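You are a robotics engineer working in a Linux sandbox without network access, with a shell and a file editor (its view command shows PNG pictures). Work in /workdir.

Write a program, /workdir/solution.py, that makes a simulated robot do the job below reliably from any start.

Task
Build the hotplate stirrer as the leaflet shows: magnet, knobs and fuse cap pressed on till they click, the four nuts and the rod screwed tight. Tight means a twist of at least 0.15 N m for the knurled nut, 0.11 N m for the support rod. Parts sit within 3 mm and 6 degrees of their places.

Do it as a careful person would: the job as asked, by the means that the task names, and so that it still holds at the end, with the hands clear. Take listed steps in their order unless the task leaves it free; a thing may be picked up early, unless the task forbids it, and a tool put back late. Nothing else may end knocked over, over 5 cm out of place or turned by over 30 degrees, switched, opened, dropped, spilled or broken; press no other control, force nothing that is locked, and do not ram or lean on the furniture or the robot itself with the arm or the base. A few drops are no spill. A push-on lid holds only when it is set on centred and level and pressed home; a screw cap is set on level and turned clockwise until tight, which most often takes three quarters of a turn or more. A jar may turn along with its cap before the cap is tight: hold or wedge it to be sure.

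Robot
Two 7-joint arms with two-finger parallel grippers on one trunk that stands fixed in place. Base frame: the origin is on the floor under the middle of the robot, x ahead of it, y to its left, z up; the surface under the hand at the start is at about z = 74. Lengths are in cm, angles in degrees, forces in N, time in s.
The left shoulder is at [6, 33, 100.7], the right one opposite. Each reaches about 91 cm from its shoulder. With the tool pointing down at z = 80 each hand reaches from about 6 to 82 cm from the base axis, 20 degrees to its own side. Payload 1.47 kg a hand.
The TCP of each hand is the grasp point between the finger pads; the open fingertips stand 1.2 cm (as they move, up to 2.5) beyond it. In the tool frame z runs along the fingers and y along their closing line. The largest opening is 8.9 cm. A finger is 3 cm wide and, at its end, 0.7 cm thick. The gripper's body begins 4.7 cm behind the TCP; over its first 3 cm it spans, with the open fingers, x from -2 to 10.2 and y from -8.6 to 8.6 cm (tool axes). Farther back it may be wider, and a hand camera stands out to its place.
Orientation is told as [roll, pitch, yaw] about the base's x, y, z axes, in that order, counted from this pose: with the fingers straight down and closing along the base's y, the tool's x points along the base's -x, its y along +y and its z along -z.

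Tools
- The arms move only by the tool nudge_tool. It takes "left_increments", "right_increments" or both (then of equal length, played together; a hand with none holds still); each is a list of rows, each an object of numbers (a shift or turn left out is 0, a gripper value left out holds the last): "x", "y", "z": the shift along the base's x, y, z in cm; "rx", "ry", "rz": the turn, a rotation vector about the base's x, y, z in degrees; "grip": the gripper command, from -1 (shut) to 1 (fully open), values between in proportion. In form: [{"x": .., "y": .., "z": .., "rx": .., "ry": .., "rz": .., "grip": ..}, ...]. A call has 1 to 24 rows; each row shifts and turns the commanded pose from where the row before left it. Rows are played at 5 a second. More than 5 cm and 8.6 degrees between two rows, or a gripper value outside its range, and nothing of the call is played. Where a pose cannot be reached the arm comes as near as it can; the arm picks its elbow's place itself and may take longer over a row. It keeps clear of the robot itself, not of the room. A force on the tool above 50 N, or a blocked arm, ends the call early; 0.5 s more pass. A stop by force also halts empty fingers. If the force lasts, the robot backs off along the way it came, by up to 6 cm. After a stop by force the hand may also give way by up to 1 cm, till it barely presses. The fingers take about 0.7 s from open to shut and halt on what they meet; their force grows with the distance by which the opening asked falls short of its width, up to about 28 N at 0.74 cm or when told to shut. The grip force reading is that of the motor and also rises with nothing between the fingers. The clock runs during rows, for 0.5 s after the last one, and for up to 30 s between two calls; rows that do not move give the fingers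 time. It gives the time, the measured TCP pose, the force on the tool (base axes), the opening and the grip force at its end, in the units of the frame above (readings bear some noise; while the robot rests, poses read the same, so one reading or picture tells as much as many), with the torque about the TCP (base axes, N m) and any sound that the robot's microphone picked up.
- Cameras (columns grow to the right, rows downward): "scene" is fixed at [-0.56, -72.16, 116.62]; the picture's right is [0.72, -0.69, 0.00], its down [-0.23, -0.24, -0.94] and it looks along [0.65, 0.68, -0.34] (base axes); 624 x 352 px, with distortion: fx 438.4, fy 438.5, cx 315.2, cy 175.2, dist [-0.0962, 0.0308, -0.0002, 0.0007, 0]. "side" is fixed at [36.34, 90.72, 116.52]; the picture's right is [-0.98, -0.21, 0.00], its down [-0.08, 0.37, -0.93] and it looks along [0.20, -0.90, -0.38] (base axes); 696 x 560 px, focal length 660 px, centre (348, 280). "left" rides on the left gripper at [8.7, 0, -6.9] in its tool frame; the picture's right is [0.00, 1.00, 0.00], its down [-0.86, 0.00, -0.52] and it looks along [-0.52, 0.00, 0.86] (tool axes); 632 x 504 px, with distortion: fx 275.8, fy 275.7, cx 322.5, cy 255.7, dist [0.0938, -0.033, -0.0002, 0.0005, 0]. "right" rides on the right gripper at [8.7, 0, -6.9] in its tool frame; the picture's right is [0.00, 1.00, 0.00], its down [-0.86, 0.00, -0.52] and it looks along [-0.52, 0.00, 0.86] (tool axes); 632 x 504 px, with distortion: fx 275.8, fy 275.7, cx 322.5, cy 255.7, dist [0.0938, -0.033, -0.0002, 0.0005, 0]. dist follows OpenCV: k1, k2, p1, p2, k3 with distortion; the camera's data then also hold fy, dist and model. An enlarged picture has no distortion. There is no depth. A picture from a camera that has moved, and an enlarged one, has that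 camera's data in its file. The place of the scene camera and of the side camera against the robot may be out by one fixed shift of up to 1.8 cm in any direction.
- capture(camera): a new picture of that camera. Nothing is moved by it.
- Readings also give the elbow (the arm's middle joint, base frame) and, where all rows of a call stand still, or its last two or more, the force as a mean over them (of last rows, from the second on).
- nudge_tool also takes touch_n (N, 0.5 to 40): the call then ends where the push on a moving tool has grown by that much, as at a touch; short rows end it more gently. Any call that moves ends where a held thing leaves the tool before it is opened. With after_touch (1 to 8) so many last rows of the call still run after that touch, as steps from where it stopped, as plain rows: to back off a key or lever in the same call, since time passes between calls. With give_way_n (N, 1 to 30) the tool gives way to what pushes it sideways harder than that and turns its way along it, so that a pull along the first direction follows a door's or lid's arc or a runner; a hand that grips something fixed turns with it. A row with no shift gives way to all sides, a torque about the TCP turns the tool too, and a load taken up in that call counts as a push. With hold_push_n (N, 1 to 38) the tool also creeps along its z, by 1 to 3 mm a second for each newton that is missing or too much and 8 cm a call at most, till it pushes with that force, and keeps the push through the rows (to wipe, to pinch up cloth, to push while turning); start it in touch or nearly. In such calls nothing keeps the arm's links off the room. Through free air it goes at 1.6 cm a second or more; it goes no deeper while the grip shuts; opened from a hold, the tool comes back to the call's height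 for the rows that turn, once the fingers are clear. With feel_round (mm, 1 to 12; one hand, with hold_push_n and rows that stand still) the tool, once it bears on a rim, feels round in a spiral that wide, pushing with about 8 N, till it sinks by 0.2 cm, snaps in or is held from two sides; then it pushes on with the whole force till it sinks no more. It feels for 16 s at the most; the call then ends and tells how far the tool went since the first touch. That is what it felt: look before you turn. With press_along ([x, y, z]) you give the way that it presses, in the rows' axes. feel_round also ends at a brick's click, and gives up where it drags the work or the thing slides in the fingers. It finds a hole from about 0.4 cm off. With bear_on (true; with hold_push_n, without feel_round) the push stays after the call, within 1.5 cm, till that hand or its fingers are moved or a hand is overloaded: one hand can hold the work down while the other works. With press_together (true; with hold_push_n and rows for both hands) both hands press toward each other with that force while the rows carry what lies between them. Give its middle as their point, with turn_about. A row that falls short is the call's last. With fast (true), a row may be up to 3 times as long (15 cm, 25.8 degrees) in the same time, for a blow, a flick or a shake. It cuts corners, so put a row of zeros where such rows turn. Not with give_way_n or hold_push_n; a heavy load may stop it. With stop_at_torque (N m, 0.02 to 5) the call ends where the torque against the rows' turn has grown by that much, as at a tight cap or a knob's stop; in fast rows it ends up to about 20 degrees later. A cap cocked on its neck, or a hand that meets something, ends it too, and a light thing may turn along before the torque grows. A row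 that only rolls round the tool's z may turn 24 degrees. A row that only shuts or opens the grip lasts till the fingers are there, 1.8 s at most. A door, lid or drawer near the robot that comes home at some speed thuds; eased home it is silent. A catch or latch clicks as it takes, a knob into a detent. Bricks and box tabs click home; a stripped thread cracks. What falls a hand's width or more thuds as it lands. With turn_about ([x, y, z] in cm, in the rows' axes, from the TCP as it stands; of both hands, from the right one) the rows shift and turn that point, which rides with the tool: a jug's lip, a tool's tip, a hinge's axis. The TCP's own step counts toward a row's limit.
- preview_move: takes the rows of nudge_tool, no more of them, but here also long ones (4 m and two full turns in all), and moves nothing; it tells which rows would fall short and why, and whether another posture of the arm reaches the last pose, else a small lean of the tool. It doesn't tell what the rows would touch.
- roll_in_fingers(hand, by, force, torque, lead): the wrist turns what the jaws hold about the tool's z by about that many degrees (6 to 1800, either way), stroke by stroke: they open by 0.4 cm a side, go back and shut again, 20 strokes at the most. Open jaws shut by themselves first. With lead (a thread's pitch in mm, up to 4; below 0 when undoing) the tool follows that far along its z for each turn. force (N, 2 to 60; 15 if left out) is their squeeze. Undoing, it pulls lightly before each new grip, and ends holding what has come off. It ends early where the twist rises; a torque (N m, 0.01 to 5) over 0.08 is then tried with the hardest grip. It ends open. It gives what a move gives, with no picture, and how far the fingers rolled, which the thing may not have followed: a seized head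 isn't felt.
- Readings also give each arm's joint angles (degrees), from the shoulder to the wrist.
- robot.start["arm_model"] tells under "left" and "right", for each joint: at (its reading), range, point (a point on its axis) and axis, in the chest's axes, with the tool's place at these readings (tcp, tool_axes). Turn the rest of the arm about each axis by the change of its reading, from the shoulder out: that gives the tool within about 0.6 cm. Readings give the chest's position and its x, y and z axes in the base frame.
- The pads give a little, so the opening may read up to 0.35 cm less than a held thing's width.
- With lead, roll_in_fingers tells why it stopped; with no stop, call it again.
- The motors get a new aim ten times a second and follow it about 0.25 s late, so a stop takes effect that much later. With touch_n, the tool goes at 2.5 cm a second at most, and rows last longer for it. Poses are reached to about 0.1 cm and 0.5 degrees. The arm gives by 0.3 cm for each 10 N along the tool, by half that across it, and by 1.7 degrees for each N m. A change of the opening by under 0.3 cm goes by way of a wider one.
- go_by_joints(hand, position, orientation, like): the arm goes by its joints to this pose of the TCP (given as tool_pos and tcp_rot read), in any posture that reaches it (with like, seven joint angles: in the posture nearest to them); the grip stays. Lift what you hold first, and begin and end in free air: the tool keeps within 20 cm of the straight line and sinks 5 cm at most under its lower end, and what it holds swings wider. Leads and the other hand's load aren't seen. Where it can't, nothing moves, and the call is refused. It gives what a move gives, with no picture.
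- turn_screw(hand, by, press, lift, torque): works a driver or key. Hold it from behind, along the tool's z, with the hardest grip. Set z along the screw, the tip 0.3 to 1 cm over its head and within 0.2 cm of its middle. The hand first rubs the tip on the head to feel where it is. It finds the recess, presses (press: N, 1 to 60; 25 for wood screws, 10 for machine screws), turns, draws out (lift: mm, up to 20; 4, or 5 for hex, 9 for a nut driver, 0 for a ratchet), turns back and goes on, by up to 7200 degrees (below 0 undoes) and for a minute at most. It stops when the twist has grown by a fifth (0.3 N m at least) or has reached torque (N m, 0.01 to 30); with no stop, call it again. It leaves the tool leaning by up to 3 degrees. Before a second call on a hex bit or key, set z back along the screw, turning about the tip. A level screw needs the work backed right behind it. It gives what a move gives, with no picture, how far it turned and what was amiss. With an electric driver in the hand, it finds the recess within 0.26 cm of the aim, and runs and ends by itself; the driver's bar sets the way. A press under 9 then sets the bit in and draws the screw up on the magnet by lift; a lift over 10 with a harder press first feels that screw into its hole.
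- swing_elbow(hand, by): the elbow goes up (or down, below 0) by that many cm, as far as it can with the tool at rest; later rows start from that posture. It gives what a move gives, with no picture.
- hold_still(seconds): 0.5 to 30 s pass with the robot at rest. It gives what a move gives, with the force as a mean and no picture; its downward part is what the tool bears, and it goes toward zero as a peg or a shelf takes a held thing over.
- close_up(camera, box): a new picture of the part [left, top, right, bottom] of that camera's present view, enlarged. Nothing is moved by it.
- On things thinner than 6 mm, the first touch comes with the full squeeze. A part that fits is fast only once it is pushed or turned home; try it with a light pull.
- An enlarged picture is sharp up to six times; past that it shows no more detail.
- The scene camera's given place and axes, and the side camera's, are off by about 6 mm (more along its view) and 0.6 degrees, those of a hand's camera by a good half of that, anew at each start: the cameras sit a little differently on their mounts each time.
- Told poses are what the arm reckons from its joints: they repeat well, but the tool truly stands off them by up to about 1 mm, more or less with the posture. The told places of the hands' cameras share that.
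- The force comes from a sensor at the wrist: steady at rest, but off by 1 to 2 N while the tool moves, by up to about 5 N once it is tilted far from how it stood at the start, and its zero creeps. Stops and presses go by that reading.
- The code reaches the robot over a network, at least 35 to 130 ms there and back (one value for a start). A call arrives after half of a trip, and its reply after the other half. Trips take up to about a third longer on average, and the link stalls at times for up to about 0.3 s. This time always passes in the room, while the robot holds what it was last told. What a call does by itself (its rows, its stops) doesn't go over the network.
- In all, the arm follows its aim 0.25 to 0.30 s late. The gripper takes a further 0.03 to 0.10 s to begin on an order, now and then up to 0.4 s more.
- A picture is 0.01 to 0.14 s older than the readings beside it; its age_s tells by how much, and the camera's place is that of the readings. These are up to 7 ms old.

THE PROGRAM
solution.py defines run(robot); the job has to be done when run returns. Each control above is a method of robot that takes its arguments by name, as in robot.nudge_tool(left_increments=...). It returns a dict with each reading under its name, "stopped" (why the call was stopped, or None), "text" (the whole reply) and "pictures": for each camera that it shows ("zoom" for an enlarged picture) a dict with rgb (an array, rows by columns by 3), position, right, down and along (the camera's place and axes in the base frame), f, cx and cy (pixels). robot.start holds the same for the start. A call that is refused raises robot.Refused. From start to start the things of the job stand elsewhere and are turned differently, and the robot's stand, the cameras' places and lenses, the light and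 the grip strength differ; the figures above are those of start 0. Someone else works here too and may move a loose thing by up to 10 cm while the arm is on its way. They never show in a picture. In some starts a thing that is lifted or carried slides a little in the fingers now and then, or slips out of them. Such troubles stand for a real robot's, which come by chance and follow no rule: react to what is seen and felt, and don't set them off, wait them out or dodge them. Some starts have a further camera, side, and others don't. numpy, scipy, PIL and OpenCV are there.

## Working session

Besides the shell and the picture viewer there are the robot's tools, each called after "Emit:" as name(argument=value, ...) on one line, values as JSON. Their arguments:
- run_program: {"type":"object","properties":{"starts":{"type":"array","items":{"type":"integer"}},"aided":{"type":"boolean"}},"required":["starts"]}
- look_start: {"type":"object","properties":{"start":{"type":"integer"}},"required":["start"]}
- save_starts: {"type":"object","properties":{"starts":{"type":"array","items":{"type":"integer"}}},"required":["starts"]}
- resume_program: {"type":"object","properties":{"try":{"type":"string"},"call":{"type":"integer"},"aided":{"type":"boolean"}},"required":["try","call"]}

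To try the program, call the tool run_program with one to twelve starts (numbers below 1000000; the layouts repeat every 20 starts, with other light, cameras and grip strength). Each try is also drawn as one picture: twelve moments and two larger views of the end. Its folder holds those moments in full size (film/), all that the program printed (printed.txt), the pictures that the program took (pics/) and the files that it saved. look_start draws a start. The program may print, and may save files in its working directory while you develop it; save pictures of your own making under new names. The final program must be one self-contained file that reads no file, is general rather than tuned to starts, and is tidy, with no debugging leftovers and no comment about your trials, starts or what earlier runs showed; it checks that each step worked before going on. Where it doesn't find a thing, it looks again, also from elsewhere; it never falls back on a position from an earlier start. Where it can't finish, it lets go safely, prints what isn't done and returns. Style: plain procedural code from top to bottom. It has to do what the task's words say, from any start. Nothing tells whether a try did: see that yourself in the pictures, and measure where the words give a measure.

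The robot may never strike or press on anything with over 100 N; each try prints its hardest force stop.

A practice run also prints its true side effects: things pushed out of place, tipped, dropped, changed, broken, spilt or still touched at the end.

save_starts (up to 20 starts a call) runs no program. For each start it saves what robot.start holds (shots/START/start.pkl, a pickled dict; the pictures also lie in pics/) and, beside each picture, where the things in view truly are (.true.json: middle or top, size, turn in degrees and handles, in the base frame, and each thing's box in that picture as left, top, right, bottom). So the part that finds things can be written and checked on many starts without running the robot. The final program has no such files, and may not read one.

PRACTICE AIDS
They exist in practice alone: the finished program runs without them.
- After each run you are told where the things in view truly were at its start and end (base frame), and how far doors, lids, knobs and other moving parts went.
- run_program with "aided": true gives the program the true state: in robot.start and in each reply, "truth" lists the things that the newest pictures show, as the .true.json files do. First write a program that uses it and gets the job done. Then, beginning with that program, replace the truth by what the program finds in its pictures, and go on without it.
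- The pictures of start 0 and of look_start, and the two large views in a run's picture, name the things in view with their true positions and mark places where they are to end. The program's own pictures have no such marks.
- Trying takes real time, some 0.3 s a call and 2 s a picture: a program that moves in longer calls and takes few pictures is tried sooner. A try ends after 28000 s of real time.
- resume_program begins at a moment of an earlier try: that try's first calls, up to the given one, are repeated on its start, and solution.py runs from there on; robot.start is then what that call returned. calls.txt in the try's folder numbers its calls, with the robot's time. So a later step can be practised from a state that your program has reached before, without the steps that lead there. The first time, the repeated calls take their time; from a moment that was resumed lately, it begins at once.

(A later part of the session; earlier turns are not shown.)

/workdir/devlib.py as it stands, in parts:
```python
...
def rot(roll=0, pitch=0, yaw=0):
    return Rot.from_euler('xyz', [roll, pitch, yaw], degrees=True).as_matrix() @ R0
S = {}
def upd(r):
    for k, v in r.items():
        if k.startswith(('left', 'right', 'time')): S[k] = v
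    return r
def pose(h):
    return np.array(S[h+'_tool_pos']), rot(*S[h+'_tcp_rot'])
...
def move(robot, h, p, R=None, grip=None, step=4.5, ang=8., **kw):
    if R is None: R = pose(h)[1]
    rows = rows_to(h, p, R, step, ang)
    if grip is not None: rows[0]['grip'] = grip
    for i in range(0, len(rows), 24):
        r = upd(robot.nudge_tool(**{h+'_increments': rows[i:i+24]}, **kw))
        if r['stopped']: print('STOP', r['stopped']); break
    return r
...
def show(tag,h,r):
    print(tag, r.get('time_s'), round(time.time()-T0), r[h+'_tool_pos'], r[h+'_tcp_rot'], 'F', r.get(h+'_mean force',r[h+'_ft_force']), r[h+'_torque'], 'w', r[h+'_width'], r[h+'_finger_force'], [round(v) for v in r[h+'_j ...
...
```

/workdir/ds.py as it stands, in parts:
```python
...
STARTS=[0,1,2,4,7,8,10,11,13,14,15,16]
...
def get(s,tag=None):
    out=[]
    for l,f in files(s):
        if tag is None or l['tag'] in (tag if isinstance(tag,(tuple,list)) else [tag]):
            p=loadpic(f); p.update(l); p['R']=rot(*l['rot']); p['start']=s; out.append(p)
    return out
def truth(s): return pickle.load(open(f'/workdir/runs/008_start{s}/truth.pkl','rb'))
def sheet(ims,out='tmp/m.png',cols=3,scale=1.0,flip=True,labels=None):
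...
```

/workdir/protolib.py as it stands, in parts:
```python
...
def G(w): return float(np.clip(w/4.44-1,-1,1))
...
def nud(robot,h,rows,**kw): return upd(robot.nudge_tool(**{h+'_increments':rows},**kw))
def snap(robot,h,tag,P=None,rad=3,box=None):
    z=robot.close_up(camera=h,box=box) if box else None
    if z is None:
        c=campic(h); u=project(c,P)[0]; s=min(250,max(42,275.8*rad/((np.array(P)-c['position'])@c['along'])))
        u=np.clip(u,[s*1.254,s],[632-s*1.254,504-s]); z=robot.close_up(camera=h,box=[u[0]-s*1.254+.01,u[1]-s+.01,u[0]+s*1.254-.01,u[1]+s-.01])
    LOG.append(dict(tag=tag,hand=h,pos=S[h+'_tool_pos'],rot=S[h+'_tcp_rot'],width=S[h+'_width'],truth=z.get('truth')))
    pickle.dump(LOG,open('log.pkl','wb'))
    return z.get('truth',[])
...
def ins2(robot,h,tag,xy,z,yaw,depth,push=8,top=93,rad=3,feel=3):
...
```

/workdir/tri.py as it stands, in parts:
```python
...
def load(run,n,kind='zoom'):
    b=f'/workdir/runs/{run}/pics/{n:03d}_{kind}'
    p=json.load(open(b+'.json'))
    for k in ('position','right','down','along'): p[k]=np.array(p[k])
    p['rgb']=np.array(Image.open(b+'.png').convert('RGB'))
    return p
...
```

View /workdir/tmp/m.png

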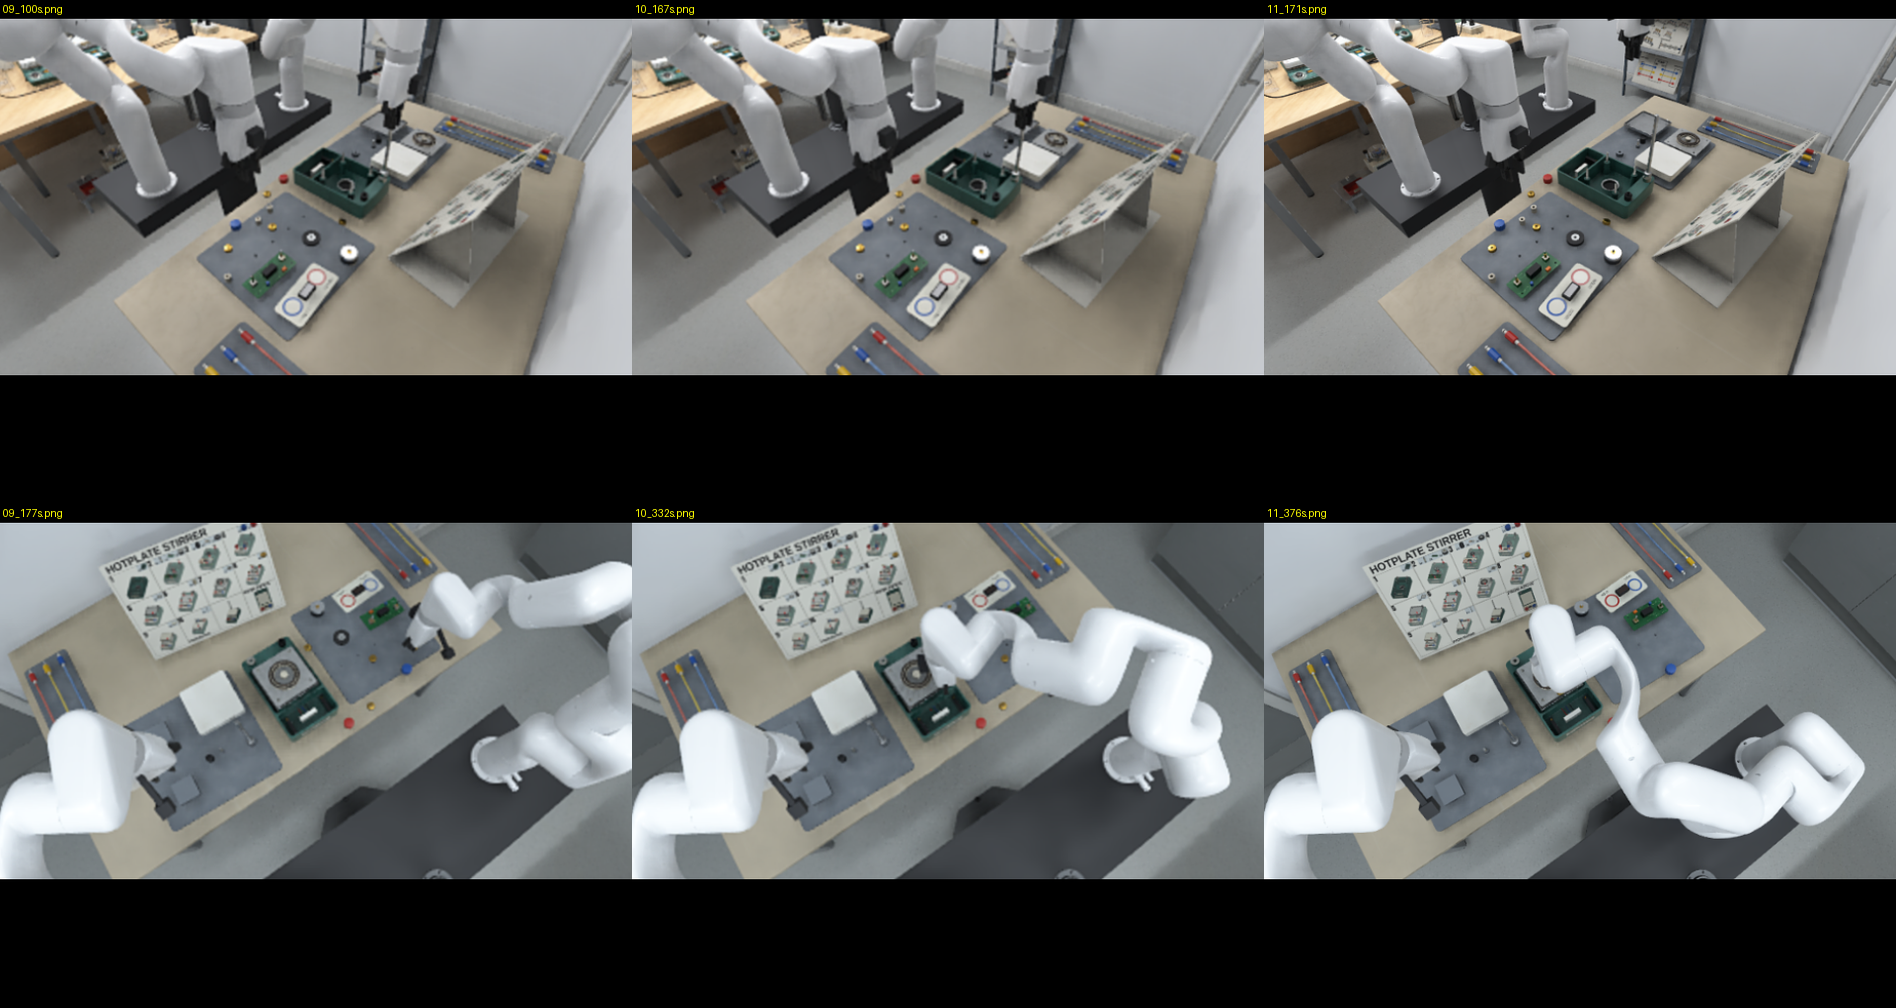

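```bash
cd /workdir; tail -7 runs/013_start40/calls.txt; python3 -c "
import pickle
print(pickle.load(open('shots/0/start.pkl','rb'))['arm_model']['right']['range'])"
cat devlib.py protolib.py > solution.py; cat >> solution.py <<'EOF'
def run(robot):
    upd(robot.start); r=upd(robot.hold_still(seconds=.5))
    if S['left_tool_pos'][1]<20:
        h='left'; b=[64.2,6.8]; show('now',h,r); snap(robot,h,'rod',[*b,81.5],2)
        for k in range(3):
            r=upd(robot.roll_in_fingers(hand=h,by=720,force=15,torque=.14,lead=1.25)); show('roll',h,r); snap(robot,h,'rod',[*b,81.5],2)
            if r['stopped']: break
        return
    h='right'; show('now',h,r); print(r['right_elbow'])
    r=move(robot,h,[50.85,6.6,92],rot()); show('mv',h,r); print(r['right_elbow'])
    print(robot.preview_move(right_increments=[{'y':5}])['text'])
    r=upd(robot.go_by_joints(hand=h,position=[50.85,6.6,92],orientation=[0,0,0],like=[100,-41,-40,100,-25,90,-120])); show('gbj',h,r)
    ins2(robot,h,'knurled nut',(50.85,6.6),83.4+.15+2.54,0,1.0,push=4,top=90,feel=0)
    t=S['time_s']
    for k in range(9):
        n=12 if k else 5
        r=nud(robot,h,[dict(rz=-24,z=-.1*24/360)]*n,stop_at_torque=.08); show('fwd',h,r)
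        if r['stopped']: break
        r=nud(robot,h,[dict(grip=G(3))]+[dict(rz=24)]*(12 if k else 7)+[dict(grip=G(1.75))]); show('back',h,r)
    r=upd(robot.roll_in_fingers(hand=h,by=720,force=15,torque=.2,lead=1.0)); show('roll',h,r); snap(robot,h,'nut',pose(h)[0]-[0,0,2.5],3)
EOF
```

```text
29 100.3 s roll_in_fingers
30 100.4 s close_up
31 167.1 s roll_in_fingers
32 167.2 s close_up
33 167.3 s close_up
34 168.8 s nudge_tool
35 171.1 s nudge_tool
[[-175.0, 175.0], [-116.0, 118.0], [-175.0, 175.0], [-3.0, 181.0], [-175.0, 175.0], [-95.0, 178.0], [-175.0, 175.0]]
```

Emit:
resume_program(try="013_start40", call=32)

```text
start 40: the program ran to its end; ended at 200 s after 4 calls; force stops 0; side effects: none; picture: runs/014_start40/film.png
truly, at the start (base frame, cm): hotplate housing middle [55.9, 2.0, 78.7], turned -90.0 degrees; stirrer motor middle [70.4, -19.1, 76.6], turned -58.0 degrees; circuit board middle [58.5, -34.5, 77.3], turned -92.0 degrees; control panel middle [68.8, -33.1, 76.1], turned -86.0 degrees; fuse middle [50.0, 26.1, 76.2], turned -93.0 degrees; heat shield middle [46.2, 39.3, 76.7], turned -93.0 degrees; ceramic spacer middle [38.1, 8.0, 75.0], turned 150.0 degrees; ceramic spacer middle [51.7, -41.8, 75.6], turned 55.0 degrees; ceramic spacer middle [44.2, -24.5, 75.6], turned 11.0 degrees; ceramic spacer middle [43.4, -19.2, 75.6], turned 102.0 degrees; heater plate middle [63.2, 38.4, 76.9], turned -93.0 degrees; white top plate middle [62.2, 21.4, 77.4], turned -93.0 degrees; ring magnet middle [59.1, -19.9, 75.1], turned 150.0 degrees; red knob middle [36.9, -6.4, 74.9], turned 82.0 degrees; blue knob middle [40.2, -29.3, 75.5], turned 4.0 degrees; fuse cap middle [49.8, 29.8, 75.6], turned 34.0 degrees
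truly, at the end (base frame, cm): hotplate housing middle [52.8, 1.8, 78.7], turned -90.0 degrees; stirrer motor middle [70.4, -19.1, 76.6], turned -58.0 degrees; circuit board middle [58.5, -34.5, 77.3], turned -92.0 degrees; control panel middle [68.8, -33.1, 76.1], turned -86.0 degrees; fuse middle [50.0, 26.1, 76.2], turned -93.0 degrees; heat shield middle [46.2, 39.3, 76.7], turned -93.0 degrees; ceramic spacer middle [38.1, 8.0, 75.0], turned 150.0 degrees; ceramic spacer middle [51.7, -41.8, 75.6], turned 55.0 degrees; ceramic spacer middle [44.2, -24.5, 75.6], turned 11.0 degrees; ceramic spacer middle [43.4, -19.2, 75.6], turned 102.0 degrees; heater plate middle [63.2, 38.4, 76.9], turned -93.0 degrees; white top plate middle [62.2, 21.4, 77.4], turned -93.0 degrees; ring magnet middle [59.1, -19.9, 75.1], turned 150.0 degrees; red knob middle [36.9, -6.4, 74.9], turned 82.0 degrees; blue knob middle [40.2, -29.3, 75.5], turned 4.0 degrees; fuse cap middle [49.8, 29.8, 75.6], turned 34.0 degrees
now 168.3 230 [64.1, 6.82, 100.41] [0.1, -0.5, -11.2] F [0.24, 0.01, -0.62] [0.0, 0.02, 0.01] w 1.73 0.0 [5, 38, 32, 62, -19, 84, -158]  []
roll 200.0 280 [64.39, 7.11, 100.46] [-0.2, 0.0, 57.7] F [0.48, 0.08, -0.42] [-0.03, 0.05, 0.01] w 1.59 0.0 [11, 37, 21, 61, -12, 84, -92] the twist at the wrist rose to the torque asked for ['fingers rolled: 97.0', 'strokes: 4']
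```

Emit:
resume_program(try="013_start60", call=163)

```text
start 60: the program ran to its end; ended at 457 s after 26 calls; force stops 0; side effects: none; picture: runs/015_start60/film.png
truly, at the start (base frame, cm): hotplate housing middle [56.0, 2.0, 78.7], turned -90.0 degrees; stirrer motor middle [70.4, -19.1, 76.6], turned -58.0 degrees; circuit board middle [58.4, -34.6, 77.3], turned -92.0 degrees; control panel middle [68.8, -33.1, 76.1], turned -86.0 degrees; fuse middle [50.0, 26.1, 76.2], turned -93.0 degrees; heat shield middle [46.2, 39.3, 76.7], turned -93.0 degrees; ceramic spacer middle [38.1, 8.0, 75.0], turned 150.0 degrees; ceramic spacer middle [51.7, -41.8, 75.6], turned 55.0 degrees; ceramic spacer middle [44.2, -24.6, 75.6], turned 11.0 degrees; ceramic spacer middle [43.4, -19.2, 75.6], turned 102.0 degrees; heater plate middle [63.2, 38.3, 76.9], turned -93.0 degrees; white top plate middle [62.2, 21.4, 77.4], turned -93.0 degrees; ring magnet middle [59.1, -19.9, 75.1], turned 150.0 degrees; red knob middle [36.9, -6.5, 74.9], turned 82.0 degrees; blue knob middle [40.2, -29.3, 75.5], turned 4.0 degrees; fuse cap middle [49.8, 29.8, 75.6], turned 34.0 degrees
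truly, at the end (base frame, cm): hotplate housing middle [53.7, 1.6, 78.7], turned -90.0 degrees; stirrer motor middle [70.4, -19.1, 76.6], turned -58.0 degrees; circuit board middle [58.4, -34.6, 77.3], turned -92.0 degrees; control panel middle [68.8, -33.1, 76.1], turned -86.0 degrees; fuse middle [50.0, 26.1, 76.2], turned -93.0 degrees; heat shield middle [55.8, 1.5, 80.3], turned -90.0 degrees; ceramic spacer middle [50.8, 6.7, 81.0], turned 160.0 degrees; ceramic spacer middle [60.8, -3.5, 81.0], turned 67.0 degrees; ceramic spacer middle [50.8, -3.5, 81.0], turned 11.0 degrees; ceramic spacer middle [60.8, 6.5, 81.0], turned 103.0 degrees; heater plate middle [55.9, 1.5, 82.7], turned -90.0 degrees; white top plate middle [62.2, 21.4, 77.4], turned -93.0 degrees; ring magnet middle [59.1, -19.9, 75.1], turned 150.0 degrees; red knob middle [36.9, -6.5, 74.9], turned 82.0 degrees; blue knob middle [40.2, -29.3, 75.5], turned 4.0 degrees; fuse cap middle [49.8, 29.8, 75.6], turned 34.0 degrees
ast pose)
gbj 355.2 834 [50.8, 6.56, 92.05] [0.0, 0.2, -0.2] F [0.3, -0.1, 0.1] [0.02, 0.07, -0.01] w 2.16 27.8 [38, 27, 5, 88, -2, 65, -137]  []
   T []
touch 360.5 [50.88, 6.63, 85.7] [0.0, -0.3, 0.3] F [0.6, 0.4, 0.4] w 2.16 stopped in row 10 (right hand): the force on the tool changed by as mu []
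push 362.3 [50.88, 6.63, 85.7] [0.0, -0.3, 0.2] F [-0.87, -1.0, 3.45] w 2.16  []
   T []
fwd 364.4 863 [50.71, 6.51, 85.61] [-0.2, -0.3, -120.1] F [-4.5, -4.3, 5.6] [-0.1, 0.19, 0.02] w 2.05 27.8 [54, 32, -15, 93, 9, 57, -24]  []
back 368.3 871 [50.84, 6.67, 85.49] [-0.1, 0.0, 48.3] F [-1.7, 1.3, 0.6] [-0.01, 0.08, 0.0] w 2.16 12.9 [19, 34, 28, 93, -18, 58, -176]  []
fwd 371.9 886 [50.86, 6.54, 85.36] [0.0, -0.2, 119.8] F [-1.7, -1.5, 0.9] [0.02, 0.11, 0.01] w 2.05 11.0 [59, 33, -22, 93, 14, 56, 93]  []
back 376.2 893 [50.86, 6.69, 85.31] [-0.1, 0.0, 48.0] F [-1.7, 1.8, 1.0] [-0.06, 0.11, -0.02] w 2.19 16.5 [18, 35, 29, 93, -19, 58, -175]  []
fwd 380.1 909 [50.85, 6.55, 85.22] [0.0, 0.0, 119.9] F [-1.8, -1.5, 0.6] [-0.07, 0.09, 0.0] w 2.05 11.2 [59, 33, -22, 93, 14, 56, 93]  []
back 384.3 917 [50.86, 6.71, 85.18] [-0.3, 0.2, 48.0] F [-1.6, 0.7, 1.2] [-0.01, 0.05, 0.01] w 2.19 16.2 [18, 35, 29, 92, -19, 58, -174]  []
fwd 387.8 931 [50.85, 6.53, 85.06] [0.0, -0.2, 119.8] F [-2.5, -1.7, 0.7] [-0.05, 0.06, 0.02] w 2.05 11.3 [60, 33, -23, 93, 15, 56, 92]  []
back 392.1 939 [50.85, 6.68, 85.11] [0.1, -0.2, 48.1] F [-1.7, 1.1, 0.9] [0.0, 0.05, 0.01] w 2.19 16.1 [18, 35, 29, 93, -19, 57, -175]  []
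fwd 395.2 951 [50.82, 6.62, 85.0] [-0.1, -0.1, 119.6] F [-3.7, -1.0, 0.8] [0.0, 0.16, 0.01] w 2.05 12.7 [60, 33, -23, 94, 15, 56, 92]  []
back 399.8 963 [50.82, 6.69, 84.95] [-0.1, -0.1, 48.0] F [-1.6, 1.1, 0.6] [-0.07, 0.05, 0.02] w 2.19 15.0 [18, 35, 28, 93, -19, 57, -175]  []
fwd 403.2 981 [50.82, 6.58, 84.84] [0.0, -0.2, 119.7] F [-3.5, -1.6, 1.1] [-0.01, 0.03, 0.01] w 2.05 12.6 [59, 33, -21, 94, 14, 56, 93]  []
back 407.2 992 [50.81, 6.66, 84.88] [-0.1, 0.0, 48.4] F [-1.5, 0.8, 0.6] [-0.04, 0.05, 0.02] w 2.19 15.4 [18, 35, 29, 93, -19, 57, -175]  []
fwd 409.3 1005 [50.83, 6.44, 84.89] [-0.1, 0.0, -80.7] F [-0.5, 0.8, 0.8] [-0.03, 0.04, -0.01] w 2.05 12.0 [35, 32, 7, 94, -5, 55, -55] stopped in row 6 (right hand): the torque grew by the amount []
roll 457.1 1257 [50.83, 6.66, 84.85] [0.1, 0.0, -162.3] F [0.17, 0.21, 0.63] [-0.02, 0.01, 0.01] w 3.16 0.2 [38, 32, 4, 94, -2, 55, 25] the twist at the wrist rose to the torque asked for ['fingers rolled: 602.0', 'strokes: 6']
```

```bash
cd /workdir; head -9 runs/015_start60/printed.txt | cut -c1-700
```

```text
now 344.7 816 [48.48, -23.3, 90.0] [0.2, 0.4, 0.0] F [0.39, 0.11, 0.06] [-0.02, 0.06, 0.0] w 2.16 27.7 [101, 32, -95, 128, 37, 62, 164]  []
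[8.21, -17.09, 125.69]
mv 347.4 821 [50.53, 0.95, 91.68] [-0.2, -0.3, 0.3] F [0.6, 0.4, 0.3] [-0.05, 0.11, 0.0] w 2.16 28.1 [90, 90, -113, 94, 88, 113, 175]  []
[10.78, -3.71, 102.79]
right hand would fall short: row 1 (row 1: joint 7 at its end (1 is at the shoulder); short by 4.8 cm and 0.0 degrees; another posture of the arm reaches the last pose)
gbj 355.2 834 [50.8, 6.56, 92.05] [0.0, 0.2, -0.2] F [0.3, -0.1, 0.1] [0.02, 0.07, -0.01] w 2.16 27.8 [38, 27, 5, 88, -2, 65, -137]  []
   T []
touch 360.5 [50.88, 6.63, 85.7] [0.0, -0.3, 0.3] F [0.6, 0.4, 0.4] w 2.16 stopped in row 10 (right hand): the force on the tool changed by as mu []
push 362.3 [50.88, 6.63, 85.7] [0.0, -0.3, 0.2] F [-0.87, -1.0, 3.45] w 2.16  []
```

```bash
cd /workdir
python3 -c "
from ds import *
import cv2
P=get(13,'fingers')[1:]+get(7,'heat shield')+get(7,'heater plate')+get(7,'rodtop')
g=lambda a:(255*(a/255.)**.55).astype(np.uint8)
print([(p['rgb'].shape,p['f'],p['cx'],p['cy'],p['width']) for p in P])
sheet([g(p['rgb']) for p in P],cols=2,scale=1.5,flip=False)
print(set(t['foot_top_z'][0] for s in STARTS for t in truth(s) if t['name']=='hotplate housing'))
"
```

```text
[((504, 632, 3), 475.0, 320.1, 82.1, 8.88), ((504, 632, 3), 763.3, 321.4, 253.9, 1.8), ((504, 632, 3), 763.3, 318.7, 253.9, 4.41), ((504, 632, 3), 1084.5, 325.6, 262.4, 3.12)]
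{74.0}
```

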